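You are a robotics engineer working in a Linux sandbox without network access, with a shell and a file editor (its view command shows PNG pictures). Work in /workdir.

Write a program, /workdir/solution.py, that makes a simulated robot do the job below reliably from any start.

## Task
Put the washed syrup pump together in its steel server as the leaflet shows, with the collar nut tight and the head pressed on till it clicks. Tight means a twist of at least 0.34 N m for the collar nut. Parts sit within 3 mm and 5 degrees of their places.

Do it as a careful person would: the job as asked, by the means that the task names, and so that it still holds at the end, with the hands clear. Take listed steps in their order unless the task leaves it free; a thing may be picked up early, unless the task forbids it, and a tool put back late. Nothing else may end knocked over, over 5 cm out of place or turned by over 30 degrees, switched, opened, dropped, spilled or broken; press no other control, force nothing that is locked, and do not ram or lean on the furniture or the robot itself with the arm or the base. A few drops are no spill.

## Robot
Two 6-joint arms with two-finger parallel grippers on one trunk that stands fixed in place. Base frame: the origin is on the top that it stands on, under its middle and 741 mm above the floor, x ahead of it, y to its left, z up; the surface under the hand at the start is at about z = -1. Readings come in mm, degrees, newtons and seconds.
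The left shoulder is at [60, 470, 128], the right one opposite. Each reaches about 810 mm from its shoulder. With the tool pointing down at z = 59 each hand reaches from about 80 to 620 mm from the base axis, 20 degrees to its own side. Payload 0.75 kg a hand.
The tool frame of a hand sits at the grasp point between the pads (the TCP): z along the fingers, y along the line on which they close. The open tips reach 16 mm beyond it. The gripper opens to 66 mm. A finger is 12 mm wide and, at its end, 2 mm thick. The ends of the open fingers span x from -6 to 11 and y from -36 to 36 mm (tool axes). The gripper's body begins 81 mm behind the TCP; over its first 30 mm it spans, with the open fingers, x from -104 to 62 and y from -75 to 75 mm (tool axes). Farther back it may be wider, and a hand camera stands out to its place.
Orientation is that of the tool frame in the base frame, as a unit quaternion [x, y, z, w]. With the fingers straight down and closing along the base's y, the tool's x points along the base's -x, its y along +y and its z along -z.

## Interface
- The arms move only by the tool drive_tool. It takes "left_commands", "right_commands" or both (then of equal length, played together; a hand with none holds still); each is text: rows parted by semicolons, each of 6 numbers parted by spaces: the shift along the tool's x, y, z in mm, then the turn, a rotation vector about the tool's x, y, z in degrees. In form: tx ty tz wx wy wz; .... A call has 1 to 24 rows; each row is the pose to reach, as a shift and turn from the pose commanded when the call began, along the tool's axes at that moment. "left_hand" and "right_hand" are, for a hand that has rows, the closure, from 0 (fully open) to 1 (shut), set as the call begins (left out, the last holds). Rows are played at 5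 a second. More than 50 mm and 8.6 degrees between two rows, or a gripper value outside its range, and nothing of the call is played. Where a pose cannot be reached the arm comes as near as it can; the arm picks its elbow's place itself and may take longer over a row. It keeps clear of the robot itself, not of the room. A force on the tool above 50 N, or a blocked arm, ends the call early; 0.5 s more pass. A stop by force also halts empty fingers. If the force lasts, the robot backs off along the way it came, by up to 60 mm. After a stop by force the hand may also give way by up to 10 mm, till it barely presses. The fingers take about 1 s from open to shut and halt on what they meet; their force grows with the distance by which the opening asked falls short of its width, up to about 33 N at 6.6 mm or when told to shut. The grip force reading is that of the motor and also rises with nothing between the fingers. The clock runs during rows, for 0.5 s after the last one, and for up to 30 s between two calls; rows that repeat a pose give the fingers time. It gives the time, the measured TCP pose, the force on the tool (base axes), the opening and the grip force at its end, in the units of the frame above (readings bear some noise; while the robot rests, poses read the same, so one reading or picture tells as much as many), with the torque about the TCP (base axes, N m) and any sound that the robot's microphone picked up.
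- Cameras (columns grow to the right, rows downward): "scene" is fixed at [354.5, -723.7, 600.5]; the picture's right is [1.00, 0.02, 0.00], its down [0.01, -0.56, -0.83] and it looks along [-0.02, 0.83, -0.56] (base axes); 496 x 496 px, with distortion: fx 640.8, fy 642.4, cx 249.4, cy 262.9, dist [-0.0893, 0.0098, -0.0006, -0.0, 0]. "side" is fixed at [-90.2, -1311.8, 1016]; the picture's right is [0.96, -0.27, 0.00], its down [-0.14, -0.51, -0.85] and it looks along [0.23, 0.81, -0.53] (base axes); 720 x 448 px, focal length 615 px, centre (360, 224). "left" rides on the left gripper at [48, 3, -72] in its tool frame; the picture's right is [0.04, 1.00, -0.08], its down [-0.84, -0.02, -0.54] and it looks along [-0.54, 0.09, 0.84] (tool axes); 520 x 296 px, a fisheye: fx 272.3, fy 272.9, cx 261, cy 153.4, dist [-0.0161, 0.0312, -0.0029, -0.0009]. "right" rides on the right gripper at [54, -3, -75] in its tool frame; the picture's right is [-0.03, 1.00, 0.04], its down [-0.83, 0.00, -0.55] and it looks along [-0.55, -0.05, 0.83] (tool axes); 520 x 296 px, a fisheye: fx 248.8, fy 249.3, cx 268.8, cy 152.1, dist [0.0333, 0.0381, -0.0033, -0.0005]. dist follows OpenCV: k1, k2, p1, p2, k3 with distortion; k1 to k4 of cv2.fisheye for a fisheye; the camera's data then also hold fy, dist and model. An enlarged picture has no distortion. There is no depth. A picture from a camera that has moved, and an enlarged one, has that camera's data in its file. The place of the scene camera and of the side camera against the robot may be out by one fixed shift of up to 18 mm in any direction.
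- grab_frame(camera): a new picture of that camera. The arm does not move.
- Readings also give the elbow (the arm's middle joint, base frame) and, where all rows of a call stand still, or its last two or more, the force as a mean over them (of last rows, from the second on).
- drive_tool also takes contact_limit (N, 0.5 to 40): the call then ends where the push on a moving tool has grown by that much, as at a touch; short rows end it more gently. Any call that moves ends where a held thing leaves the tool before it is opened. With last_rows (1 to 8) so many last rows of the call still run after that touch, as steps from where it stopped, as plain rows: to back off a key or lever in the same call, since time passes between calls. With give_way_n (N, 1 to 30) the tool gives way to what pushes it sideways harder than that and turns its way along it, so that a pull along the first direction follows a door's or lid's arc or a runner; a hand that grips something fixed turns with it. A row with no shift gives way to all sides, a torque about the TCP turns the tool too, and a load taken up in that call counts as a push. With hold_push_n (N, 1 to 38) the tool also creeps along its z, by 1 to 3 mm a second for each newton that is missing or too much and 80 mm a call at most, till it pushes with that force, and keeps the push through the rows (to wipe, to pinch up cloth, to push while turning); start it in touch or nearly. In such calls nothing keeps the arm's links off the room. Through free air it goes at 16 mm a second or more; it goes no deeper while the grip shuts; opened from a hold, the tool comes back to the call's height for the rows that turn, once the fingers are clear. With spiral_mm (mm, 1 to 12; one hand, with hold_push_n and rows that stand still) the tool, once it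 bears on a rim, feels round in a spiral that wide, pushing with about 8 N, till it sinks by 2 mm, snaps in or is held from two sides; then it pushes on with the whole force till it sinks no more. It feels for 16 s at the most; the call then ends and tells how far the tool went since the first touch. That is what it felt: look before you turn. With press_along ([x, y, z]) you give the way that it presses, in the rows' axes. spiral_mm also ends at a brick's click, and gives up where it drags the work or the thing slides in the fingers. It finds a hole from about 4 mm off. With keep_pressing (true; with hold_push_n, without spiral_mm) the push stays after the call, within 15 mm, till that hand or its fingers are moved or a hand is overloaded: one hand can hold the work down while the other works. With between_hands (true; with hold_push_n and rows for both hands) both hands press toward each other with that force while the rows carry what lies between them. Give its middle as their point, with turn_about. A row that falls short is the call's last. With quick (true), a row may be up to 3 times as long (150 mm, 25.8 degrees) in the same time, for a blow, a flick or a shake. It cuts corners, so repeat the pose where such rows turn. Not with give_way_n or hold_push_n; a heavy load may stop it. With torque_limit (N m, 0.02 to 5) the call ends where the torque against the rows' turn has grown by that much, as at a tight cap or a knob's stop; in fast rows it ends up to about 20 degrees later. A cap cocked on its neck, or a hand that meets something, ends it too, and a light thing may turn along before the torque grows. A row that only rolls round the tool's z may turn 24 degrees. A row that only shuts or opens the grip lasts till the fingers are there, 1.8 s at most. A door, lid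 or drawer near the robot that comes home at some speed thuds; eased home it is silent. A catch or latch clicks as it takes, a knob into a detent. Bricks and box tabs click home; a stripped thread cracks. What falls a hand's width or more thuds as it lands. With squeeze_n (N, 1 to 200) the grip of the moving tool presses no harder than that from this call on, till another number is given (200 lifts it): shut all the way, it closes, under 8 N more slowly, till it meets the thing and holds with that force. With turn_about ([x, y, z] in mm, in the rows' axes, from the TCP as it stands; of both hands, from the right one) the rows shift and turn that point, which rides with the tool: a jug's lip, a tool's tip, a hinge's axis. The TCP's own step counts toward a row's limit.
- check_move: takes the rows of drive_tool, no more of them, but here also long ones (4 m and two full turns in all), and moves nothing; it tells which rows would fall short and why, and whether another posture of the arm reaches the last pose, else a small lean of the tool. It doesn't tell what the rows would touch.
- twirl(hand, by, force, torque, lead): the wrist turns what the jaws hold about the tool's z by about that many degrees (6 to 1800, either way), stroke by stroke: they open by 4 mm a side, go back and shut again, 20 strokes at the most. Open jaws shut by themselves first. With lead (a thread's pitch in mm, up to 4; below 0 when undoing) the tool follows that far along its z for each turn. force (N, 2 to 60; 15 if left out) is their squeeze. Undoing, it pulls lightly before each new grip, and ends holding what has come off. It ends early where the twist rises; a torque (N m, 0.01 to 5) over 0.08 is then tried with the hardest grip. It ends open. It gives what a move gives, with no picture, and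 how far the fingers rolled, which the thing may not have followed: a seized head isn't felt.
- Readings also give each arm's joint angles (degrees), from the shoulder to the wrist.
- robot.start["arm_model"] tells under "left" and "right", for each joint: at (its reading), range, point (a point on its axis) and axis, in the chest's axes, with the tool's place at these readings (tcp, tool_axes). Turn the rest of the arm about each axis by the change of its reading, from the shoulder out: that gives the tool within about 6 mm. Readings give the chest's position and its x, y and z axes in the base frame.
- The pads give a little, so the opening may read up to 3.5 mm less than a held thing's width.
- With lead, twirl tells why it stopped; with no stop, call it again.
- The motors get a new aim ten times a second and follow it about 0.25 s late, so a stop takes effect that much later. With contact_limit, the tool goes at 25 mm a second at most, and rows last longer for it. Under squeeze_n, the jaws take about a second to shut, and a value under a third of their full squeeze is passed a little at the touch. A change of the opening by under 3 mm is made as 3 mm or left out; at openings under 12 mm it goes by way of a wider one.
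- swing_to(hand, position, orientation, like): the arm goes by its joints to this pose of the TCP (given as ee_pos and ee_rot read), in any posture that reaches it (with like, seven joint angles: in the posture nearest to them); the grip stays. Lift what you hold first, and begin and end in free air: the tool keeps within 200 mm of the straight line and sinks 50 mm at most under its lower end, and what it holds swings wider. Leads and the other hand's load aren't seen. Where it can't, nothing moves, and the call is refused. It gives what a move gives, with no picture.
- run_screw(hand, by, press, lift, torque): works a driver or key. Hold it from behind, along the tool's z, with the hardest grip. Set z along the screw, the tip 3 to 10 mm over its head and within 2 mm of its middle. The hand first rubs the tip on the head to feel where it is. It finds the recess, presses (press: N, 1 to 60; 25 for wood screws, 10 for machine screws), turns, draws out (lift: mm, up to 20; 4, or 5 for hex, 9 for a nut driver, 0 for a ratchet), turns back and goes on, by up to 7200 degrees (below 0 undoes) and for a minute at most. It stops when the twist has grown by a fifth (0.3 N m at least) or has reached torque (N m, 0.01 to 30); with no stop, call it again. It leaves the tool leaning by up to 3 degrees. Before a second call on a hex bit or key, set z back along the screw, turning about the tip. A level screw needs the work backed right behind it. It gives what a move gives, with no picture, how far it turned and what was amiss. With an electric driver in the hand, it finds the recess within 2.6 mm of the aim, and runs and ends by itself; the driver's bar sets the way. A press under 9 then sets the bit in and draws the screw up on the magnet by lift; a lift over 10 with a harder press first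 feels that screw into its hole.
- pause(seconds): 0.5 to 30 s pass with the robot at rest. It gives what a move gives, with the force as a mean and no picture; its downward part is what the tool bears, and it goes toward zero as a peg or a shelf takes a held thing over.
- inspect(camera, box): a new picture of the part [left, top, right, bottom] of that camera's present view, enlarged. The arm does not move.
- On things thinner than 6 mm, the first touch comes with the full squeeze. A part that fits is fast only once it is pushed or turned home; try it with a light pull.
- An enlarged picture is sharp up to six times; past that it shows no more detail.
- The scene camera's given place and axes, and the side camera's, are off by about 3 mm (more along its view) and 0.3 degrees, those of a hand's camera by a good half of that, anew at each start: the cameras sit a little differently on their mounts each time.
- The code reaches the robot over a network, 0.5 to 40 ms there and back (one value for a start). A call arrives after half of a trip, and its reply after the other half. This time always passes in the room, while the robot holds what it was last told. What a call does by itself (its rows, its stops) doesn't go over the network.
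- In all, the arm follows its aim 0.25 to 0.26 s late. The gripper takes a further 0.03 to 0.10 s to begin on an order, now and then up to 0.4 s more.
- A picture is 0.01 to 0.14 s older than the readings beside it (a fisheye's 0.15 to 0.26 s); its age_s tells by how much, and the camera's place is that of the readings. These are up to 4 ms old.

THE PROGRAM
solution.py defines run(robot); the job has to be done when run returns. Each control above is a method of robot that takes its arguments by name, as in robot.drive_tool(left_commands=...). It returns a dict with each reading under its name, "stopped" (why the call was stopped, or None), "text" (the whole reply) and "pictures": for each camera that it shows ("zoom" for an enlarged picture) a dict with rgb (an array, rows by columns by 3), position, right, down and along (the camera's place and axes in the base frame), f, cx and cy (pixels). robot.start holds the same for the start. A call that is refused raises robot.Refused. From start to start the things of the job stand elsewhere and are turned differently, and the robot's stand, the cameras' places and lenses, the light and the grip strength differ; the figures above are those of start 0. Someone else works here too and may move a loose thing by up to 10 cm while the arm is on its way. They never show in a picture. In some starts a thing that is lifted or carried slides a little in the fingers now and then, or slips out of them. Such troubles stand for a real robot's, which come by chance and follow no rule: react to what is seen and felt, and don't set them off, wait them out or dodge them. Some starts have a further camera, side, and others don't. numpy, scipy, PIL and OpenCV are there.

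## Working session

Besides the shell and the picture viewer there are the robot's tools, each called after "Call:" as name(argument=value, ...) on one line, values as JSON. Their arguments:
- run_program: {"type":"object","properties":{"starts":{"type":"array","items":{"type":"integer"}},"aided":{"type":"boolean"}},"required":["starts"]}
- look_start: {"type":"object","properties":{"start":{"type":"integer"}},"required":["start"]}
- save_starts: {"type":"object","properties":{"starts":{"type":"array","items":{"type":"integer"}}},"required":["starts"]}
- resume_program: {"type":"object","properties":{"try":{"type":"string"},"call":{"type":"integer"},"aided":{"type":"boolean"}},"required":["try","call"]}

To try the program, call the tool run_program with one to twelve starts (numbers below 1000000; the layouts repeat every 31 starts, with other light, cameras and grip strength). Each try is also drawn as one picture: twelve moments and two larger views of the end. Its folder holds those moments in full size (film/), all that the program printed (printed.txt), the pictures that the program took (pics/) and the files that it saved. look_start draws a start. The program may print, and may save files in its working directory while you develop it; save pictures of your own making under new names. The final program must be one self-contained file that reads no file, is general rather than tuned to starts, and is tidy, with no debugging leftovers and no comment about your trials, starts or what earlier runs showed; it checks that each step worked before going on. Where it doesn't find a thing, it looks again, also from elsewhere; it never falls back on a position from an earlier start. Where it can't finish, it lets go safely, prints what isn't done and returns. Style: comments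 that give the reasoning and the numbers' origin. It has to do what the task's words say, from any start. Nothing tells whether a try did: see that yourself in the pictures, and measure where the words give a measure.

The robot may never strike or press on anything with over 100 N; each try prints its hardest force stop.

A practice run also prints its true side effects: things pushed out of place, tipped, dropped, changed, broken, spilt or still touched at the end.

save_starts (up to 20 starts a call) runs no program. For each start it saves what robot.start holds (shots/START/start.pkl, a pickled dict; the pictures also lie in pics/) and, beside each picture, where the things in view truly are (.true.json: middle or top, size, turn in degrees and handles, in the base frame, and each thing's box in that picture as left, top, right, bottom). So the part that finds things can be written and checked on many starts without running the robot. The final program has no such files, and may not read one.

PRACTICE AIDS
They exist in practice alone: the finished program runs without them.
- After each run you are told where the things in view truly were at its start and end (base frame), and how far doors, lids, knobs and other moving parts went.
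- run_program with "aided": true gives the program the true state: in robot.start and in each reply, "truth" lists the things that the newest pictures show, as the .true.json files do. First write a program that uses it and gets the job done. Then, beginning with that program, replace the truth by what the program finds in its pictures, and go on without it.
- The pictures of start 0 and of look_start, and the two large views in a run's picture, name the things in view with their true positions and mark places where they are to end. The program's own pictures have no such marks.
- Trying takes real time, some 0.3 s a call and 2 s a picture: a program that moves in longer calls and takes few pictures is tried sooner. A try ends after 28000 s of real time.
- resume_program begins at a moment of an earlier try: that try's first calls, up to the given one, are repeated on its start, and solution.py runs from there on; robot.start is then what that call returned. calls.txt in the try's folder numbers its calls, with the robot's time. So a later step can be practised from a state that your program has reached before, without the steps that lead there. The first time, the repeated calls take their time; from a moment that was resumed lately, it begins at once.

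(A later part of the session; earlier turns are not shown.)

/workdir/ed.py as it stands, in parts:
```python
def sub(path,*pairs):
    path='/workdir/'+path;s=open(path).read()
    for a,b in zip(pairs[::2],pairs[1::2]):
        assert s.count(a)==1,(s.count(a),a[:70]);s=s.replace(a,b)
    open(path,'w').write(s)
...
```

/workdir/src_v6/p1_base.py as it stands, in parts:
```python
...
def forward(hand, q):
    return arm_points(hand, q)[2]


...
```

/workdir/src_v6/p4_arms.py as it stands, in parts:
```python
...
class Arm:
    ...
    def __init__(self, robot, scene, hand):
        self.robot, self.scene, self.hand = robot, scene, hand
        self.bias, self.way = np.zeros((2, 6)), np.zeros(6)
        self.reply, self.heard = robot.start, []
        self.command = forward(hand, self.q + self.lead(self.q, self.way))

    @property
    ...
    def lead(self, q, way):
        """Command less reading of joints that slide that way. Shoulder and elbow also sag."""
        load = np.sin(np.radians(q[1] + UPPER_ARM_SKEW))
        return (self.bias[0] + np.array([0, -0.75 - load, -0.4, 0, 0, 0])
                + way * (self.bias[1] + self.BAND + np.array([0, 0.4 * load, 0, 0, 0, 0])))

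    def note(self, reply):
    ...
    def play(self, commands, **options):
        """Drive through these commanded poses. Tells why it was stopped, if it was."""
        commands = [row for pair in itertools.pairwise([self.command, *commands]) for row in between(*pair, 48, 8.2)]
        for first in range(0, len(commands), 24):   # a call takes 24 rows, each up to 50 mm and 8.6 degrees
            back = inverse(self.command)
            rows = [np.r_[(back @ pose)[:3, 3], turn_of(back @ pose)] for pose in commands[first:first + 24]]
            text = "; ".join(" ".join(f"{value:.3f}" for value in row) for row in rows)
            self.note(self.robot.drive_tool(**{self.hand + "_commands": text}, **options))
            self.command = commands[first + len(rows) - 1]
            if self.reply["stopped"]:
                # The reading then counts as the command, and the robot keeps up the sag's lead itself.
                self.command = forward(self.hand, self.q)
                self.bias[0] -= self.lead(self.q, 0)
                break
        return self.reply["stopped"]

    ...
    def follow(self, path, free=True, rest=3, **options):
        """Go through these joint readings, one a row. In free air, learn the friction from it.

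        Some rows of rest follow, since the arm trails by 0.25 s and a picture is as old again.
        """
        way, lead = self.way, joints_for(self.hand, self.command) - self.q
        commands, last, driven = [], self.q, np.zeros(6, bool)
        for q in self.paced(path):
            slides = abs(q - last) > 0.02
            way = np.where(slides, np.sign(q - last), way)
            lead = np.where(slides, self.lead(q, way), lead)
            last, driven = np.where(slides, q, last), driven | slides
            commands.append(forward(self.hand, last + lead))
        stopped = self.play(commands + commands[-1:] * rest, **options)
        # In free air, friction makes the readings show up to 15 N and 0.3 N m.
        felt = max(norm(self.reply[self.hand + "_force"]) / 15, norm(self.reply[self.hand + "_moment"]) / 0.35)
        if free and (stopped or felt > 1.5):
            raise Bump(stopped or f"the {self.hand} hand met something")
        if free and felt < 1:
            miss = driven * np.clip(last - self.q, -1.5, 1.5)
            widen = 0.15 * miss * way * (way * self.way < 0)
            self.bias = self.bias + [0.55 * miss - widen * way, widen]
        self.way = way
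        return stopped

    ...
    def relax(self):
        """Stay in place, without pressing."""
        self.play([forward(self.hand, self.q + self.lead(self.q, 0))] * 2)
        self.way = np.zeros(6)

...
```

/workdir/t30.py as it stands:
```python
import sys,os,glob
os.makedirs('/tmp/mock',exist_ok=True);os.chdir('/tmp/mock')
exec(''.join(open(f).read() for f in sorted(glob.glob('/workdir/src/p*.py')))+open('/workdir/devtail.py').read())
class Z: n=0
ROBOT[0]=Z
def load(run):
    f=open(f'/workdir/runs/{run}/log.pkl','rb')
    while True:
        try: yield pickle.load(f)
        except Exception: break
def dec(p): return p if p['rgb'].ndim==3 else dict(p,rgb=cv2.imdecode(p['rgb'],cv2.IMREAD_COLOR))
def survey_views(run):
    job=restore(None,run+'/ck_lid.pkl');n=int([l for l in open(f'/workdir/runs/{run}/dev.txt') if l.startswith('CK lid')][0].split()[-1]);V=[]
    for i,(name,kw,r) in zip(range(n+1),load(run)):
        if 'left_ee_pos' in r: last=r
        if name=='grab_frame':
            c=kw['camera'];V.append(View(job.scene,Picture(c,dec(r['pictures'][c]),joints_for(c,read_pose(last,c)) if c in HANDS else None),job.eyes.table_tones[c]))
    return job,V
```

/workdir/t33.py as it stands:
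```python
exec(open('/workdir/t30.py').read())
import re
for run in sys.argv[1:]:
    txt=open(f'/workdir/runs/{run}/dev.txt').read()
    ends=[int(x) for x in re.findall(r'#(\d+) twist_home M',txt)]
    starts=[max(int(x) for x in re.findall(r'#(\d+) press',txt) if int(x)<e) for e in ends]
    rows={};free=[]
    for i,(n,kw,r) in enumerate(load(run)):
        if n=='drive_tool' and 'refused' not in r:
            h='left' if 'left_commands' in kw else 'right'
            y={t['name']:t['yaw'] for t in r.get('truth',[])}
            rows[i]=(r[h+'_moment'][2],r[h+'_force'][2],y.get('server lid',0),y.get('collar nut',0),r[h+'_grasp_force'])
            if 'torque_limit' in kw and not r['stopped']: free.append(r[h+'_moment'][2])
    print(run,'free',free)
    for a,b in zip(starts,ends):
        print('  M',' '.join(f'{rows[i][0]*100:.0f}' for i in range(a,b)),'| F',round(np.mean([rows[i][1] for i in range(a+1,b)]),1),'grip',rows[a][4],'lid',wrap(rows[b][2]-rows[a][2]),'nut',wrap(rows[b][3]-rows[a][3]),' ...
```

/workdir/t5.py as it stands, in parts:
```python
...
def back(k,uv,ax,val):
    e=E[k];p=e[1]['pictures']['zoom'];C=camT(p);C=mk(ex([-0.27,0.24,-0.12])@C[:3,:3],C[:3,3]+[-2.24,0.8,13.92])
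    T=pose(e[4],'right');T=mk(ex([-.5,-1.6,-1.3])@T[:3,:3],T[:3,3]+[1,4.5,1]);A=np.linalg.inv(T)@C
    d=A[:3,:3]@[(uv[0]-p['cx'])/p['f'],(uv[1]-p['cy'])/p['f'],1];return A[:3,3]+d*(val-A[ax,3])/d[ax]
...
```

```bash
cd /workdir && cat ed.py && python3 - <<'E'
from ed import *
p='src/p4_arms.py'
sub(p,'''        self.bias, self.way = np.zeros((2, 6)), np.zeros(6)
        self.reply, self.heard = robot.start, []
        self.command = forward(hand, self.q + self.lead(self.q, self.way))
''','''        self.band, self.way = self.BAND, np.zeros(6)
        self.reply, self.heard = robot.start, []
        self.command = self.neutral()
''',
'''        return (self.bias[0] + np.array([0, -0.75 - load, -0.4, 0, 0, 0])
                + way * (self.bias[1] + self.BAND + np.array([0, 0.4 * load, 0, 0, 0, 0])))
''','''        return np.array([0, -0.75 - load, -0.4, 0, 0, 0]) + way * (self.band + np.array([0, 0.4 * load, 0, 0, 0, 0]))

    def neutral(self):
        """The command that holds the arm where it is, with each joint in the middle of its dead band."""
        return forward(self.hand, self.q + self.lead(self.q, 0))
''',
'''                # The reading then counts as the command, and the robot keeps up the sag's lead itself.
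                self.command = forward(self.hand, self.q)
                self.bias[0] -= self.lead(self.q, 0)
''','''                self.command = self.neutral()
''',
'''            miss = driven * np.clip(last - self.q, -1.5, 1.5)
            widen = 0.15 * miss * way * (way * self.way < 0)
            self.bias = self.bias + [0.55 * miss - widen * way, widen]
''','''            # Rows count from the last command, which the robot never tells. So about half of a miss
            # corrects its estimate, and a little the dead band of the joints that turned back.
            miss = driven * np.clip(last - self.q, -1.5, 1.5)
            widen = 0.15 * miss * way * (way * self.way < 0)
            self.command, self.band = forward(self.hand, last + lead - 0.55 * miss + widen * way), self.band + widen
''',
'''self.play([forward(self.hand, self.q + self.lead(self.q, 0))] * 2)''','''self.play([self.neutral()] * 2)''')
E
grep -n "bias" src/*.py devtail.py mock.py; awk 'length>120' src/*.py; python3 build.py full.py; cat mock.py | head -60
```

```text
def sub(path,*pairs):
    path='/workdir/'+path;s=open(path).read()
    for a,b in zip(pairs[::2],pairs[1::2]):
        assert s.count(a)==1,(s.count(a),a[:70]);s=s.replace(a,b)
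    open(path,'w').write(s)
def swap(path,first,last,new):
    """replace from the start of `first` up to (not including) `last`"""
    path='/workdir/'+path;s=open(path).read();assert s.count(first)==1,(s.count(first),first)
    i=s.index(first);j=s.index(last,i+len(first)) if last else len(s);open(path,'w').write(s[:i]+new+s[j:])
"""logic-only dry run from a survey checkpoint: ideal arm, fits always succeed"""
import sys,os,time,subprocess,glob
os.makedirs('/tmp/mock',exist_ok=True);os.chdir('/tmp/mock')
exec(''.join(open(f).read() for f in sorted(glob.glob('/workdir/src/p*.py')))+open('/workdir/devtail.py').read())
class Mock:
    class Refused(Exception): pass
    def __init__(s): s.start={};s.turned=0;s.M=0
    def drive_tool(s,**kw):
        job=s.job;sc=job.scene;h='left' if 'left_commands' in kw else 'right';a=job.arms[h]
        rows=np.array([r.split() for r in kw[h+'_commands'].split(';')],float);P=[np.eye(4)]+[frame(turn(r[3:]),r[:3]) for r in rows]
        for p,q in zip(P,P[1:]):
            d=step_between(p,q);assert norm(d[:3])<=50 and norm(d[3:])<=8.6,d
        qc=joints_for(h,a.command@P[-1]);lo,hi=qc-a.lead(qc,1),qc-a.lead(qc,-1)
        q=a.q
        for p in P[1:]:
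            qc=joints_for(h,a.command@p);q=np.clip(q,qc-a.lead(qc,1),qc-a.lead(qc,-1))
            if (q<JOINT_LOW-4).any() or (q>JOINT_HIGH+4).any(): dlog('  RANGE',q);s.bad+=1
        r=dict(stopped=None,heard=None)
        for k in HANDS:
            p=forward(k,q if k==h else sc.q[k]);r[k+'_ee_pos']=p[:3,3];r[k+'_ee_rot']=Rotation.from_matrix(p[:3,:3]).as_quat();r[k+'_opening']=sc.opening[k];r[k+'_force']=[0,0,14*s.M];r[k+'_moment']=[0,0,0.6*s.M]
        if h+'_hand' in kw:
            o=66*(1-kw[h+'_hand']);r[h+'_opening']=o if o>0 else grasp_of(s.name).width*sc.scale-1
        if 'torque_limit' in kw:
            s.turned+=abs(turn_of(P[-1])[2])
            if s.turned>900: r['stopped']='torque';sc.nominal['nut'][2,3]=20.3
        if s.name=='lid' and sc.parent['lid']==h and job.entered('lid'):
            deep=sc.points('server',90.6*UP)[2]-(sc.tool(h,q)@sc.relative('lid'))[2,3]
            if deep>0: r[h+'_force']=[0,0,15];r[h+'_ee_pos']=r[h+'_ee_pos']+deep*UP
        if s.name=='plunger' and sc.parent['plunger']==h and job.entered('plunger'):
            deep=sc.points('cylinder',54.4*UP)[2]-(sc.tool(h,q)@sc.relative('plunger'))[2,3]
            if deep>0: r[h+'_force']=[0,0,25];r[h+'_ee_pos']=r[h+'_ee_pos']+deep*UP
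        if s.name=='head' and job.entered('head') and job.scene.pose('head')[2,3]<job.plan.head_place()[2]+1: r['heard']='snap'
        if s.name=='head' and sc.parent['head']==h and job.entered('head'):
            deep=job.plan.head_place()[2]-(sc.tool(h,q)@sc.relative('head'))[2,3]
            if deep>0: r[h+'_force']=[0,0,25];r[h+'_ee_pos']=r[h+'_ee_pos']+deep*UP
        return r
    def inspect(s,camera,box): return dict(pictures=dict(zoom=s.job.eyes.lenses[camera].data))
    def grab_frame(s,camera): return dict(pictures={camera:s.job.eyes.lenses[camera].data})
Logged.put=lambda *a:None
Scene.see=lambda s,p,n,**k:Fit(0.9,100)
Eyes.search=lambda s,v,m:None
overlay=lambda *a:None;save=lambda *a:None;relief_picture=lambda *a:None
for path in sys.argv[1:]:
    open('dev.txt','w');m=Mock();m.bad=0;job=m.job=restore(m,path if path.endswith('pkl') else path+'/ck_lid.pkl');t=time.time()
    job.scene.__dict__.setdefault('pinned',{});job.plan.__dict__.setdefault('failed',[])
    def th(arm,w,job=job,m=m):
        m.M=1;r=Job.twist_home(job,arm,w);m.M=0;return r
    job.twist_home=th
    if path=='031_start32': job.scene.put('outlet ball','table',frame(position=(464,64,0)),[0]*6);job.plan.clutter.clear(job.scene)
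    _co=Job.close_on
    def co(n,*a,job=job,m=m):
        old,m.name=m.name,n;_co(job,n,*a);m.name=old
    job.close_on=co
    try:
        for n in PARTS[1:]: m.name=n;job.persist(job.install,n)
        job.leave()
    except (Trouble,GiveUp) as e: print('FAILED',n,e)
    print(path,'bad',m.bad,'t',round(time.time()-t),'relays',[l.split()[2][:3] for l in open('dev.txt') if 'set_down' in l],[l.strip().split(' ',2)[2] for l in open('dev.txt') if ' stroke' in l])
```

```bash
cd /workdir && sed -i "s/    job.scene.__dict__.setdefault('pinned',{});/    [a.__dict__.setdefault('band',Arm.BAND) for a in job.arms.values()];job.scene.__dict__.setdefault('pinned',{});/" mock.py && timeout 500 python3 mock.py 041_start94 && rm -rf runs/034_start37 runs/034_start49 runs/037_start62 runs/037_start63 runs/042_start78
```

```text
DONE calls 521 cpu 96 z 88.0 off [0. 0.] tilt 0.0 yaw -0.0
041_start94 bad 0 t 96 relays [] ['left [   0.   36. -144.]']
```

Call:
run_program(starts=[124,128,131,134,137,138,139,141,142], aided=true)

```text
start 124: the program ran to its end; ended at 1029 s after 702 calls; force stops 0; side effects: none; picture: runs/043_start124/film.png
truly, at the start (base frame, mm): syrup server middle [210.0, -220.0, 48.0], turned 171.0 degrees; server lid middle [376.0, 213.0, 14.0], turned 129.0 degrees; pump cylinder middle [425.0, -15.0, 49.0], turned 98.0 degrees; valve ball middle [278.0, 126.0, 6.0], turned 143.0 degrees; pump spring middle [514.0, 163.0, 21.0], turned 98.0 degrees; pump plunger middle [325.0, 95.0, 50.0], turned 1.0 degrees; portion ring middle [374.0, -103.0, 6.0], turned -32.0 degrees; valve ball middle [211.0, -37.0, 6.0], turned 92.0 degrees; collar nut middle [409.0, -187.0, 10.0], turned -19.0 degrees; pump head middle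 [151.0, 29.0, 14.0], turned -66.0 degrees; ball rest middle [291.0, -3.0, 3.0], turned -94.0 degrees; scrap tray middle [334.0, -402.0, 9.0], turned -107.0 degrees; leaflet middle [597.0, -492.0, 123.0], turned -119.0 degrees; leaflet middle [652.0, 49.0, 123.0], turned -87.0 degrees; letter tile middle [293.0, 342.0, 6.0], turned -58.0 degrees; letter tile middle [206.0, 345.0, 6.0], turned -100.0 degrees
truly, at the end (base frame, mm): syrup server middle [210.0, -220.0, 48.0], turned 171.0 degrees; server lid middle [210.0, -220.0, 104.0], turned 81.0 degrees; pump cylinder middle [210.0, -220.0, 78.0], turned 103.0 degrees; valve ball middle [210.0, -220.0, 40.0], turned -151.0 degrees; pump spring middle [209.0, -221.0, 61.0], turned 64.0 degrees; pump plunger middle [210.0, -220.0, 134.0], turned -6.0 degrees; portion ring middle [210.0, -220.0, 139.0], turned -23.0 degrees; valve ball middle [210.0, -220.0, 176.0], turned 82.0 degrees; collar nut middle [210.0, -220.0, 121.0], turned 116.0 degrees; pump head middle [206.0, -244.0, 186.0], turned -9.0 degrees; letter tile middle [204.0, 481.0, 6.0], turned -95.0 degrees; letter tile middle [342.0, 465.0, 6.0], turned -128.0 degrees; letter board middle [338.0, 704.0, 8.0], turned -87.0 degrees; letter tile middle [416.0, 483.0, 6.0], turned -83.0 degrees; letter tile middle [222.0, 407.0, 6.0], turned -1.0 degrees; scrap tray middle [334.0, -402.0, 9.0], turned -107.0 degrees
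DONE calls 697 cpu 182 z 87.9 off [ 0.17 -0.  ] tilt 1.2 yaw -0.1

start 128: the program ran to its end; ended at 1056 s after 754 calls; force stops 0; side effects: none; picture: runs/043_start128/film.png
truly, at the start (base frame, mm): syrup server middle [467.0, 324.0, 46.0], turned -102.0 degrees; server lid middle [310.0, 309.0, 13.0], turned -94.0 degrees; pump cylinder middle [370.0, 46.0, 47.0], turned -44.0 degrees; pump spring middle [391.0, 212.0, 20.0], turned 90.0 degrees; pump plunger middle [249.0, -18.0, 48.0], turned 64.0 degrees; portion ring middle [202.0, 167.0, 6.0], turned -61.0 degrees; valve ball middle [440.0, -13.0, 5.0], turned -160.0 degrees; collar nut middle [441.0, -79.0, 10.0], turned 29.0 degrees; pump head middle [294.0, 169.0, 13.0], turned 49.0 degrees; leaflet middle [535.0, -428.0, 142.0], turned -92.0 degrees; letter tile middle [337.0, 422.0, 5.0], turned -55.0 degrees; letter tile middle [208.0, 447.0, 5.0], turned -146.0 degrees; scrap tray middle [195.0, -275.0, 10.0], turned -108.0 degrees; ball rest middle [277.0, 70.0, 3.0], turned -122.0 degrees; letter tile middle [343.0, 503.0, 5.0], turned -104.0 degrees; letter tile middle [254.0, 520.0, 5.0], turned -1.0 degrees
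truly, at the end (base frame, mm): syrup server middle [467.0, 324.0, 46.0], turned -102.0 degrees; server lid middle [467.0, 324.0, 101.0], turned -102.0 degrees; pump cylinder middle [467.0, 324.0, 75.0], turned -7.0 degrees; pump spring middle [466.0, 322.0, 59.0], turned 51.0 degrees; pump plunger middle [467.0, 323.0, 129.0], turned 111.0 degrees; portion ring middle [466.0, 324.0, 134.0], turned -45.0 degrees; collar nut middle [467.0, 324.0, 117.0], turned 54.0 degrees; pump head middle [490.0, 319.0, 180.0], turned 80.0 degrees; letter tile middle [250.0, 612.0, 5.0], turned -70.0 degrees; letter tile middle [254.0, 520.0, 5.0], turned -1.0 degrees; letter tile middle [343.0, 503.0, 5.0], turned -104.0 degrees; letter tile middle [208.0, 447.0, 5.0], turned -146.0 degrees; letter tile middle [415.0, 609.0, 5.0], turned -48.0 degrees; letter tile middle [337.0, 422.0, 5.0], turned -55.0 degrees; letter tile middle [454.0, 506.0, 5.0], turned 22.0 degrees; leaflet middle [535.0, -428.0, 142.0], turned -92.0 degrees
#400 None TROUBLE the nut is not where it was
DONE calls 749 cpu 143 z 87.7 off [-0.4 -0.2] tilt 0.4 yaw -0.5

start 131: the program ran to its end; ended at 1216 s after 895 calls; force stops 0; side effects: none; picture: runs/043_start131/film.png
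truly, at the start (base frame, mm): syrup server middle [455.0, -28.0, 40.0], turned 98.0 degrees; server lid middle [509.0, 223.0, 6.0], turned 3.0 degrees; pump cylinder middle [242.0, 12.0, 41.0], turned 86.0 degrees; valve ball middle [150.0, -122.0, -3.0], turned -43.0 degrees; pump spring middle [361.0, 166.0, 13.0], turned 149.0 degrees; pump plunger middle [319.0, -352.0, 42.0], turned 157.0 degrees; portion ring middle [468.0, -343.0, -2.0], turned 4.0 degrees; valve ball middle [430.0, -160.0, -3.0], turned -134.0 degrees; collar nut middle [307.0, -79.0, 2.0], turned -79.0 degrees; pump head middle [342.0, -182.0, 6.0], turned 161.0 degrees; letter tile middle [309.0, 216.0, -2.0], turned -87.0 degrees; ball rest middle [221.0, -77.0, -5.0], turned -112.0 degrees; letter tile middle [170.0, 264.0, -2.0], turned -130.0 degrees; letter tile middle [377.0, 336.0, -2.0], turned 4.0 degrees; letter tile middle [265.0, 339.0, -2.0], turned -108.0 degrees; letter tile middle [484.0, 327.0, -2.0], turned -76.0 degrees
truly, at the end (base frame, mm): syrup server middle [456.0, -26.0, 40.0], turned 97.0 degrees; server lid middle [455.0, -27.0, 96.0], turned 7.0 degrees; pump cylinder middle [455.0, -27.0, 70.0], turned 66.0 degrees; valve ball middle [455.0, -28.0, 169.0], turned -112.0 degrees; pump spring middle [457.0, -27.0, 53.0], turned 136.0 degrees; pump plunger middle [455.0, -28.0, 126.0], turned 179.0 degrees; portion ring middle [455.0, -27.0, 131.0], turned 117.0 degrees; valve ball middle [455.0, -27.0, 31.0], turned 122.0 degrees; collar nut middle [455.0, -27.0, 113.0], turned -19.0 degrees; pump head middle [479.0, -23.0, 178.0], turned 102.0 degrees; letter board middle [344.0, 641.0, 0.0], turned -97.0 degrees; scrap tray middle [262.0, -469.0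, 2.0], turned -116.0 degrees; leaflet middle [521.0, -606.0, 133.0], turned -91.0 degrees; letter tile middle [272.0, 411.0, -2.0], turned -120.0 degrees; letter tile middle [352.0, 406.0, -2.0], turned -71.0 degrees; letter tile middle [265.0, 339.0, -2.0], turned -108.0 degrees
#860 None TROUBLE the head does not sit right
DONE calls 890 cpu 134 z 88.7 off [ 0.17 -0.87] tilt 0.2 yaw 0.3

start 134: the program ran to its end; ended at 1053 s after 747 calls; force stops 0; side effects: none; picture: runs/043_start134/film.png
truly, at the start (base frame, mm): syrup server middle [389.0, -122.0, 48.0], turned 111.0 degrees; server lid middle [299.0, 75.0, 14.0], turned 7.0 degrees; pump cylinder middle [463.0, -6.0, 49.0], turned -97.0 degrees; valve ball middle [504.0, -53.0, 6.0], turned -90.0 degrees; pump spring middle [518.0, 106.0, 21.0], turned -102.0 degrees; pump plunger middle [235.0, -181.0, 50.0], turned 107.0 degrees; portion ring middle [454.0, -345.0, 6.0], turned -2.0 degrees; valve ball middle [494.0, 71.0, 6.0], turned -45.0 degrees; collar nut middle [423.0, -241.0, 11.0], turned -9.0 degrees; pump head middle [249.0, -286.0, 14.0], turned -12.0 degrees; ball rest middle [268.0, -87.0, 3.0], turned -83.0 degrees; letter tile middle [348.0, 227.0, 6.0], turned -52.0 degrees; letter tile middle [278.0, 259.0, 6.0], turned -108.0 degrees; scrap tray middle [298.0, -407.0, 10.0], turned -143.0 degrees; letter tile middle [180.0, 320.0, 6.0], turned 13.0 degrees; letter tile middle [285.0, 348.0, 6.0], turned -39.0 degrees
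truly, at the end (base frame, mm): syrup server middle [388.0, -123.0, 48.0], turned 110.0 degrees; server lid middle [388.0, -123.0, 104.0], turned 19.0 degrees; pump cylinder middle [388.0, -124.0, 78.0], turned -102.0 degrees; valve ball middle [388.0, -123.0, 176.0], turned -178.0 degrees; pump spring middle [389.0, -123.0, 61.0], turned -110.0 degrees; pump plunger middle [388.0, -123.0, 134.0], turned 93.0 degrees; portion ring middle [388.0, -123.0, 139.0], turned 120.0 degrees; valve ball middle [388.0, -124.0, 40.0], turned 38.0 degrees; collar nut middle [388.0, -123.0, 121.0], turned 140.0 degrees; pump head middle [365.0, -131.0, 185.0], turned -70.0 degrees; letter board middle [292.0, 645.0, 8.0], turned -73.0 degrees; leaflet middle [539.0, -573.0, 125.0], turned -80.0 degrees; scrap tray middle [298.0, -407.0, 10.0], turned -143.0 degrees; letter tile middle [344.0, 418.0, 6.0], turned -62.0 degrees; letter tile middle [181.0, 406.0, 6.0], turned -77.0 degrees; letter tile middle [428.0, 447.0, 6.0], turned -112.0 degrees
DONE calls 742 cpu 141 z 87.5 off [0.24 0.12] tilt 0.5 yaw -0.1

start 137: the program ran to its end; ended at 1175 s after 826 calls; force stops 0; side effects: none; picture: runs/043_start137/film.png
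truly, at the start (base frame, mm): syrup server middle [441.0, -12.0, 41.0], turned 146.0 degrees; server lid middle [385.0, 259.0, 7.0], turned -75.0 degrees; pump cylinder middle [446.0, 159.0, 42.0], turned -161.0 degrees; valve ball middle [323.0, -10.0, -1.0], turned -49.0 degrees; pump spring middle [502.0, 256.0, 14.0], turned 173.0 degrees; pump plunger middle [306.0, -43.0, 43.0], turned -41.0 degrees; portion ring middle [447.0, -202.0, -1.0], turned -106.0 degrees; valve ball middle [190.0, 39.0, -1.0], turned -28.0 degrees; collar nut middle [389.0, -188.0, 4.0], turned 149.0 degrees; pump head middle [304.0, -191.0, 7.0], turned -7.0 degrees; ball rest middle [269.0, 30.0, -3.0], turned -86.0 degrees; letter tile middle [222.0, 365.0, 0.0], turned -105.0 degrees; letter tile middle [318.0, 394.0, 0.0], turned -76.0 degrees; scrap tray middle [223.0, -352.0, 4.0], turned -64.0 degrees; leaflet middle [687.0, 132.0, 130.0], turned -82.0 degrees; letter tile middle [378.0, 451.0, 0.0], turned 8.0 degrees
truly, at the end (base frame, mm): syrup server middle [437.0, 37.0, 41.0], turned 139.0 degrees; server lid middle [437.0, 38.0, 96.0], turned -131.0 degrees; pump cylinder middle [438.0, 38.0, 70.0], turned -131.0 degrees; pump spring middle [437.0, 39.0, 54.0], turned 138.0 degrees; pump plunger middle [438.0, 38.0, 125.0], turned -32.0 degrees; portion ring middle [438.0, 38.0, 130.0], turned 3.0 degrees; valve ball middle [438.0, 38.0, 32.0], turned -107.0 degrees; collar nut middle [437.0, 38.0, 112.0], turned 176.0 degrees; pump head middle [456.0, 21.0, 176.0], turned 48.0 degrees; letter tile middle [250.0, 539.0, 0.0], turned -118.0 degrees; letter tile middle [307.0, 486.0, 0.0], turned -106.0 degrees; letter tile middle [367.0, 555.0, 0.0], turned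 -56.0 degrees; letter tile middle [189.0, 498.0, 0.0], turned 24.0 degrees; letter tile middle [378.0, 451.0, 0.0], turned 8.0 degrees; letter tile middle [318.0, 394.0, 0.0], turned -76.0 degrees; letter tile middle [222.0, 365.0, 0.0], turned -105.0 degrees
DONE calls 821 cpu 334 z 88.5 off [ 0.21 -0.14] tilt 0.3 yaw -0.2

start 138: the program ran to its end; ended at 1311 s after 934 calls; force stops 0; side effects: none; picture: runs/043_start138/film.png
truly, at the start (base frame, mm): 
truly, at the end (base frame, mm): syrup server middle [411.0, 58.0, 44.0], turned 79.0 degrees; server lid middle [411.0, 59.0, 98.0], turned -11.0 degrees; pump cylinder middle [411.0, 59.0, 73.0], turned 117.0 degrees; valve ball middle [411.0, 59.0, 36.0], turned 72.0 degrees; pump spring middle [411.0, 59.0, 57.0], turned 153.0 degrees; pump plunger middle [411.0, 59.0, 127.0], turned 141.0 degrees; portion ring middle [411.0, 59.0, 131.0], turned -169.0 degrees; collar nut middle [411.0, 59.0, 114.0], turned -141.0 degrees; pump head middle [388.0, 64.0, 177.0], turned -103.0 degrees; letter tile middle [266.0, 567.0, 4.0], turned -107.0 degrees; letter tile middle [279.0, 498.0, 4.0], turned -1.0 degrees; letter tile middle [347.0, 528.0, 4.0], turned -55.0 degrees; letter tile middle [225.0, 439.0, 4.0], turned -47.0 degrees; letter tile middle [442.0, 576.0, 4.0], turned -90.0 degrees; letter tile middle [330.0, 405.0, 4.0], turned -101.0 degrees; letter tile middle [432.0, 481.0, 4.0], turned -8.0 degrees
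#70 lid TROUBLE stopped in row 3 (left hand): the held thing left the tool; the commanded pose is now the 
#311 None TROUBLE the spring is not where it was
DONE calls 929 cpu 178 z 88.3 off [-0.46 -0.27] tilt 0.7 yaw -0.4

start 139: the program ran to its end; ended at 891 s after 637 calls; force stops 0; side effects: none; picture: runs/043_start139/film.png
truly, at the start (base frame, mm): syrup server middle [358.0, 201.0, 38.0], turned -87.0 degrees; server lid middle [272.0, 439.0, 5.0], turned -40.0 degrees; pump cylinder middle [403.0, -10.0, 39.0], turned -103.0 degrees; pump spring middle [496.0, 522.0, 11.0], turned 82.0 degrees; pump plunger middle [418.0, 343.0, 39.0], turned -128.0 degrees; portion ring middle [157.0, 231.0, -3.0], turned -19.0 degrees; valve ball middle [126.0, 64.0, -3.0], turned -108.0 degrees; collar nut middle [332.0, -133.0, 2.0], turned 90.0 degrees; pump head middle [246.0, 2.0, 5.0], turned -69.0 degrees; leaflet middle [509.0, -296.0, 124.0], turned -90.0 degrees; ball rest middle [246.0, 213.0, -5.0], turned -93.0 degrees; letter tile middle [229.0, 568.0, -2.0], turned -83.0 degrees; letter tile middle [362.0, 557.0, -2.0], turned -128.0 degrees; letter tile middle [290.0, 614.0, -2.0], turned -140.0 degrees; letter tile middle [411.0, 607.0, -2.0], turned 17.0 degrees; letter tile middle [175.0, 635.0, -2.0], turned -34.0 degrees
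truly, at the end (base frame, mm): syrup server middle [365.0, 194.0, 38.0], turned -100.0 degrees; server lid middle [365.0, 195.0, 91.0], turned -100.0 degrees; pump cylinder middle [365.0, 195.0, 66.0], turned -103.0 degrees; pump spring middle [363.0, 195.0, 50.0], turned -1.0 degrees; pump plunger middle [364.0, 195.0, 119.0], turned -164.0 degrees; portion ring middle [365.0, 195.0, 124.0], turned 6.0 degrees; collar nut middle [365.0, 195.0, 107.0], turned 158.0 degrees; pump head middle [342.0, 200.0, 168.0], turned -101.0 degrees; letter tile middle [290.0, 614.0, -2.0], turned -140.0 degrees; letter tile middle [229.0, 568.0, -2.0], turned -83.0 degrees; letter tile middle [362.0, 557.0, -2.0], turned -128.0 degrees; letter tile middle [175.0, 635.0, -2.0], turned -34.0 degrees; letter tile middle [411.0, 607.0, -2.0], turned 17.0 degrees; letter tile middle [359.0, 705.0, -2.0], turned -76.0 degrees; letter tile middle [215.0, 718.0, -2.0], turned -51.0 degrees; letter tile middle [479.0, 629.0, -2.0], turned -51.0 degrees
DONE calls 632 cpu 137 z 87.5 off [0.33 0.71] tilt 1.8 yaw 0.1

start 141: the program ran to its end; ended at 1037 s after 720 calls; force stops 0; side effects: none; picture: runs/043_start141/film.png
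truly, at the start (base frame, mm): syrup server middle [436.0, 75.0, 39.0], turned -80.0 degrees; server lid middle [205.0, 281.0, 6.0], turned -71.0 degrees; pump cylinder middle [515.0, -45.0, 40.0], turned -112.0 degrees; valve ball middle [376.0, 242.0, -2.0], turned -67.0 degrees; pump spring middle [386.0, 159.0, 13.0], turned -82.0 degrees; pump plunger middle [338.0, 187.0, 41.0], turned -36.0 degrees; portion ring middle [127.0, -3.0, -2.0], turned 162.0 degrees; valve ball middle [341.0, -163.0, -2.0], turned -100.0 degrees; collar nut middle [399.0, -93.0, 3.0], turned 149.0 degrees; pump head middle [295.0, -30.0, 6.0], turned 171.0 degrees; ball rest middle [276.0, 123.0, -4.0], turned -130.0 degrees; scrap tray middle [277.0, -226.0, 2.0], turned -119.0 degrees; leaflet middle [648.0, 199.0, 133.0], turned -90.0 degrees; leaflet middle [556.0, -368.0, 133.0], turned -90.0 degrees; letter tile middle [304.0, 487.0, -1.0], turned -97.0 degrees; letter tile middle [202.0, 476.0, -1.0], turned -86.0 degrees
truly, at the end (base frame, mm): syrup server middle [439.0, 76.0, 39.0], turned -101.0 degrees; server lid middle [438.0, 77.0, 93.0], turned -101.0 degrees; pump cylinder middle [438.0, 77.0, 68.0], turned -96.0 degrees; valve ball middle [438.0, 77.0, 31.0], turned -78.0 degrees; pump spring middle [438.0, 75.0, 52.0], turned 14.0 degrees; pump plunger middle [438.0, 77.0, 121.0], turned -88.0 degrees; portion ring middle [438.0, 77.0, 126.0], turned -150.0 degrees; collar nut middle [438.0, 77.0, 109.0], turned 96.0 degrees; pump head middle [443.0, 100.0, 171.0], turned 168.0 degrees; letter tile middle [294.0, 568.0, -1.0], turned -90.0 degrees; letter tile middle [224.0, 545.0, -1.0], turned -6.0 degrees; letter tile middle [243.0, 638.0, -1.0],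 turned -35.0 degrees; letter tile middle [329.0, 626.0, -1.0], turned -110.0 degrees; letter tile middle [362.0, 554.0, -1.0], turned 6.0 degrees; letter tile middle [304.0, 487.0, -1.0], turned -97.0 degrees; letter tile middle [202.0, 476.0, -1.0], turned -86.0 degrees
DONE calls 715 cpu 129 z 87.6 off [-0.11  0.16] tilt 0.0 yaw 0.2

start 142: the program ran to its end; ended at 919 s after 669 calls; force stops 0; side effects: none; picture: runs/043_start142/film.png
truly, at the start (base frame, mm): syrup server middle [380.0, 103.0, 45.0], turned -93.0 degrees; server lid middle [152.0, 102.0, 12.0], turned -176.0 degrees; pump cylinder middle [531.0, 108.0, 46.0], turned -147.0 degrees; valve ball middle [305.0, 336.0, 4.0], turned -56.0 degrees; pump spring middle [255.0, 181.0, 18.0], turned 114.0 degrees; pump plunger middle [323.0, 254.0, 47.0], turned 75.0 degrees; portion ring middle [461.0, 0.0, 4.0], turned 46.0 degrees; valve ball middle [332.0, -88.0, 4.0], turned -141.0 degrees; collar nut middle [484.0, 61.0, 8.0], turned -6.0 degrees; pump head middle [254.0, 6.0, 12.0], turned 87.0 degrees; ball rest middle [272.0, 88.0, 2.0], turned -91.0 degrees; letter tile middle [371.0, 403.0, 4.0], turned -110.0 degrees; scrap tray middle [302.0, -304.0, 9.0], turned -100.0 degrees; letter tile middle [250.0, 461.0, 4.0], turned -96.0 degrees; letter tile middle [412.0, 496.0, 4.0], turned -17.0 degrees; leaflet middle [688.0, 104.0, 121.0], turned -92.0 degrees
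truly, at the end (base frame, mm): syrup server middle [374.0, 155.0, 45.0], turned -94.0 degrees; server lid middle [375.0, 154.0, 100.0], turned 176.0 degrees; pump cylinder middle [375.0, 154.0, 74.0], turned -152.0 degrees; valve ball middle [375.0, 154.0, 170.0], turned -70.0 degrees; pump spring middle [373.0, 153.0, 58.0], turned 98.0 degrees; pump plunger middle [375.0, 154.0, 128.0], turned 99.0 degrees; portion ring middle [375.0, 154.0, 133.0], turned 30.0 degrees; valve ball middle [375.0, 154.0, 37.0], turned -31.0 degrees; collar nut middle [375.0, 154.0, 116.0], turned 132.0 degrees; pump head middle [398.0, 153.0, 179.0], turned 87.0 degrees; letter tile middle [274.0, 525.0, 4.0], turned 1.0 degrees; letter tile middle [346.0, 547.0, 4.0], turned -145.0 degrees; letter tile middle [234.0, 615.0, 4.0], turned -148.0 degrees; letter tile middle [250.0, 461.0, 4.0], turned -96.0 degrees; letter tile middle [430.0, 585.0, 4.0], turned -78.0 degrees; letter tile middle [412.0, 496.0, 4.0], turned -17.0 degrees
DONE calls 664 cpu 202 z 87.8 off [-0.31  0.32] tilt 0.4 yaw 0.4
```

```bash
cd /workdir && cp -r src src_v7 && awk '/^CK head/{f=1} f' runs/043_start131/dev.txt | cut -c1-220
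```

```text
CK head call 795
#795 direct head ('right', 89, 26, 0) 
  #801 r hea:96/165/0.9
  #803 r hea:93/163/1.3
  #810 r hea:95/146/0.4
#810 take head right open 43.5 lean/twist [ 26.4 -18.5] mid [3.75 0.1  8.44] 
#810 fetch head  
  #814 r hea:85/142/1.9
  #815 r hea:80/142/0.9 plu:62/81/1.7
  #816 r hea:86/142/0.6 plu:92/93/3.6 rin:81/70/0.7
#816 check_mouth head off [ 2.94 15.29 22.02] tilt 3.1 lean 29.6 mid [4.1  0.08 9.37] 
  #819 r hea:86/142/0.5 rin:83/70/0.9 plu:96/28/1.6
#819 check_mouth head off [ 0.07 -0.22  4.34] tilt 0.2 lean 29.6 mid [4.09 0.08 9.37] 
  #828 r hea:85/142/0.1 rin:88/67/2.0 plu:90/30/0.7
#828 check_mouth head off [1.25 0.24 4.02] tilt 0.6 lean 29.6 mid [4.08 0.08 9.38] 
  #834 r hea:83/142/0.9 rin:86/69/0.2 plu:85/27/0.9
#834 check_mouth head off [-0.31 -0.25  2.84] tilt 0.5 lean 29.7 mid [4.1  0.08 9.38] 
#838 press firm False miss [ 0.14 -0.01 -0.25  0.42 -0.55 -0.29] F [2.8, 3.4, 7.1] 
  #839 r hea:86/142/0.2 rin:91/56/1.4 plu:91/22/0.8
#839 check_mouth head off [ 0.4  -0.04 -4.68] tilt 0.7 lean 29.7 mid [4.1  0.07 9.36] 
#839 enter head  
#851 heard snap stopped 
#851 press firm False miss [ 0.85 -0.41  5.79  0.64 -0.56 -0.25] F [-4.8, -4.7, 19.1] 
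  #853 r hea:85/142/0.8
  #854 r hea:81/142/0.7 rin:95/80/1.4
#858 seat head  
  #859 r hea:86/130/3.0
  #860 r hea:92/156/2.6
#860 measure head True z 88.9 off [0.05 0.2 ] tilt 0.8 yaw 4.6 
#860 check_seat head z 88.9 off [0.05 0.2 ] tilt 0.8 yaw 4.6 seated False TRUE [([478.0, -20.0, 178.0], 106.0, 1, [163.0, 194.0])] 
TROUBLE None the head does not sit right
#864 direct head ('right', 33, 26, 0) 
  #869 r hea:91/176/1.1 rin:82/65/1.1
  #871 r hea:94/167/1.1 rin:84/62/0.8
  #873 r hea:92/162/1.2
  #882 r hea:86/146/1.3
#882 take head right open 43.5 lean/twist [ 25.5 -18.8] mid [ 2.94  0.08 11.29] 
#882 fetch head  
  #883 r hea:94/144/1.3
  #884 r hea:92/144/0.6 rin:93/90/1.0 nut:91/45/1.4
#888 seat head  
  #889 r hea:89/159/1.1
  #890 r hea:89/172/2.5
#890 measure head True z 88.7 off [ 0.17 -0.87] tilt 0.2 yaw 0.3 
#890 check_seat head z 88.7 off [ 0.17 -0.87] tilt 0.2 yaw 0.3 seated True TRUE [([479.0, -23.0, 178.0], 102.0, 0, [163.0, 193.0])] 
```

```bash
cd /workdir && cat t41.py; cat t39.py; python3 t33.py $(ls runs | grep ^043) 2>&1 | cut -c1-250
```

```text
exec(open('/workdir/t30.py').read())
run,a,b,k=sys.argv[1],int(sys.argv[2]),int(sys.argv[3]),sys.argv[4]
for i,(n,kw,r) in enumerate(load(run)):
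    if a<=i<=b and 'refused' not in r:
        y={NAME.get(t['name']):t for t in r.get('truth',[])}
        g=f"{y[k]['yaw']:.0f}@{np.round(y[k]['centre'],0).astype(int).tolist()}t{y[k]['tilt']:.0f}" if k in y else '-'
        if n=='drive_tool':
            h='left' if 'left_commands' in kw else 'right'
            print(i,r['t'],len(kw[h+'_commands'].split(';')),r[h+'_ee_pos'],'o',r[h+'_opening'],g,(r['stopped'] or '')[:16],r.get('heard') or '')
        else: print(i,n,g)
exec(open('/workdir/t30.py').read())
run,a,b=sys.argv[1],int(sys.argv[2]),int(sys.argv[3])
for i,(n,kw,r) in enumerate(load(run)):
    if a<=i<=b and 'refused' not in r:
        y={t['name']:t for t in r.get('truth',[])}
        def g(k): return f"{y[k]['yaw']:.0f}@{np.round(y[k]['centre'],0).astype(int).tolist()}t{y[k]['tilt']:.0f}" if k in y else '-'
        if n=='drive_tool':
            h='left' if 'left_commands' in kw else 'right'
            p=read_pose(r,h)
            print(i,len(kw[h+'_commands'].split(';')),f"yaw {heading(p[:,1])-90:.0f} z {p[2,3]:.1f}",'F',np.round(r[h+'_force']).astype(int).tolist(),'M',r[h+'_moment'],'o',r[h+'_opening'],'g',r[h+'_grasp_force'],'S',g('syrup server'),'L',g('server lid').split('@')[0],'N',g('collar nut'),(r['stopped'] or '')[:16],r.get('heard') or '')
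        else: print(i,n)
043_start124 free [0.04, 0.09, 0.09, 0.05, 0.05, 0.08, 0.04, 0.06, 0.06, 0.06, 0.05, 0.11, 0.06, 0.02, 0.07, 0.04, 0.07, 0.08, 0.01, 0.03, 0.05, 0.05, 0.1, 0.09, 0.06, 0.04, 0.04, 0.08, 0.06, 0.05, 0.04, 0.17]
  M 2 24 48 45 30 39 65 55 | F 15.6 grip 32.9 lid -1.0 nut -1.0 rel 35.0
043_start128 free [0.03, 0.08, 0.01, 0.04, 0.06, 0.01, 0.04, 0.03, 0.04, 0.04, 0.02, 0.06, 0.06, 0.06, 0.03, 0.03, 0.06, 0.04, 0.03, 0.06, 0.03, 0.05, 0.01, 0.08, 0.02, 0.06, 0.05, 0.06, 0.02, 0.01, 0.06, 0.04, 0.04, 0.07, 0.02, 0.01]
  M 22 52 58 57 | F 14.9 grip 32.7 lid 0.0 nut 0.0 rel 156.0
043_start131 free [0.07, 0.09, 0.14, 0.09, 0.08, 0.09, 0.07, 0.09, 0.07, 0.06, 0.12, 0.09, 0.08, 0.09, 0.11, 0.08, 0.08, 0.11, 0.06, 0.1, 0.1, 0.08, 0.07, 0.08, 0.1, 0.11, 0.18, 0.1, 0.14, 0.13, 0.05, 0.11, 0.09, 0.03, 0.14, 0.1, 0.08, 0.07, 0.26]
  M -16 23 23 27 17 33 39 39 8 3 27 47 54 42 56 39 64 | F 17.7 grip 32.7 lid -1.0 nut -10.0 rel -26.0
043_start134 free [0.04, 0.02, 0.09, 0.03, 0.05, 0.08, 0.03, 0.02, 0.05, 0.08, 0.08, 0.03, 0.06, -0.01, 0.09, 0.05, 0.01, 0.03, 0.06, 0.02, 0.03, 0.08, 0.07, -0.01, 0.1, 0.09, 0.07, 0.08, 0.0]
  M 10 35 44 57 52 64 | F 12.7 grip 29.5 lid 0.0 nut -3.0 rel 121.0
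043_start137 free [0.06, 0.08, 0.1, 0.06, 0.09, 0.05, 0.03, 0.07, 0.14, 0.08, -0.03, 0.1, 0.05, 0.08, 0.12, 0.0, 0.06, 0.11, 0.05, 0.06, 0.1, 0.04, 0.04, 0.12, 0.04, 0.07, 0.1, 0.05, 0.1, 0.09, 0.06, 0.03, 0.08, 0.06, 0.07, 0.14, 0.07, 0.24]
  M 12 27 31 38 42 46 36 52 52 54 | F 13.7 grip 32.8 lid -6.0 nut -12.0 rel -53.0
043_start138 free [0.04, 0.08, 0.07, 0.1, 0.02, 0.05, 0.06, 0.04, 0.05, 0.07, 0.07, 0.1, 0.1, 0.03, 0.09, 0.05, 0.09, 0.07, 0.07, 0.03, 0.07, 0.06, 0.04, 0.06, 0.08, 0.05, 0.08, 0.04, 0.06, 0.04, 0.04, 0.06, 0.08, 0.18]
  M 3 10 10 10 5 7 6 9 | F 13.4 grip 32.0 lid 0.0 nut 0.0 rel 0.0
  M -7 17 39 12 37 53 52 46 | F 13.7 grip 31.7 lid 0.0 nut 0.0 rel 0.0
043_start139 free [0.08, 0.04, 0.06, 0.02, 0.06, 0.02, 0.04, 0.02, -0.01, 0.07, 0.05, 0.04, 0.06, 0.09, 0.09, 0.07, 0.07, 0.07, 0.1, 0.07, 0.05, 0.03, 0.06, 0.03, 0.07, 0.01, 0.04, 0.03, 0.05, 0.07, 0.07, 0.07, 0.06, 0.26]
  M 9 25 28 34 35 42 34 39 46 42 53 44 40 44 52 62 | F 18.6 grip 32.6 lid -13.0 nut -20.0 rel -102.0
043_start141 free [0.06, 0.1, 0.02, 0.07, 0.07, 0.12, 0.06, 0.0, 0.07, 0.09, 0.08, 0.08, 0.02, 0.07, 0.15, 0.11, 0.05, 0.02, 0.06, 0.08, 0.1, 0.07, 0.0, 0.1, 0.1, 0.11, 0.06, 0.05, 0.11, 0.13, 0.1, 0.08, 0.02, 0.08, 0.12, 0.13, 0.32]
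  M -7 46 49 44 64 | F 13.8 grip 31.9 lid -4.0 nut -5.0 rel -163.0
043_start142 free [0.06, 0.09, 0.07, 0.06, 0.06, 0.02, 0.07, 0.06, 0.06, 0.04, 0.03, 0.07, 0.11, 0.09, 0.04, 0.08, 0.04, 0.02, 0.04, 0.08, 0.08, 0.08, 0.06, 0.09, 0.06, 0.09, 0.06, 0.05, 0.03]
  M -25 14 -3 -7 15 23 31 38 60 51 72 | F 17.8 grip 32.2 lid 0.0 nut -1.0 rel -44.0
```

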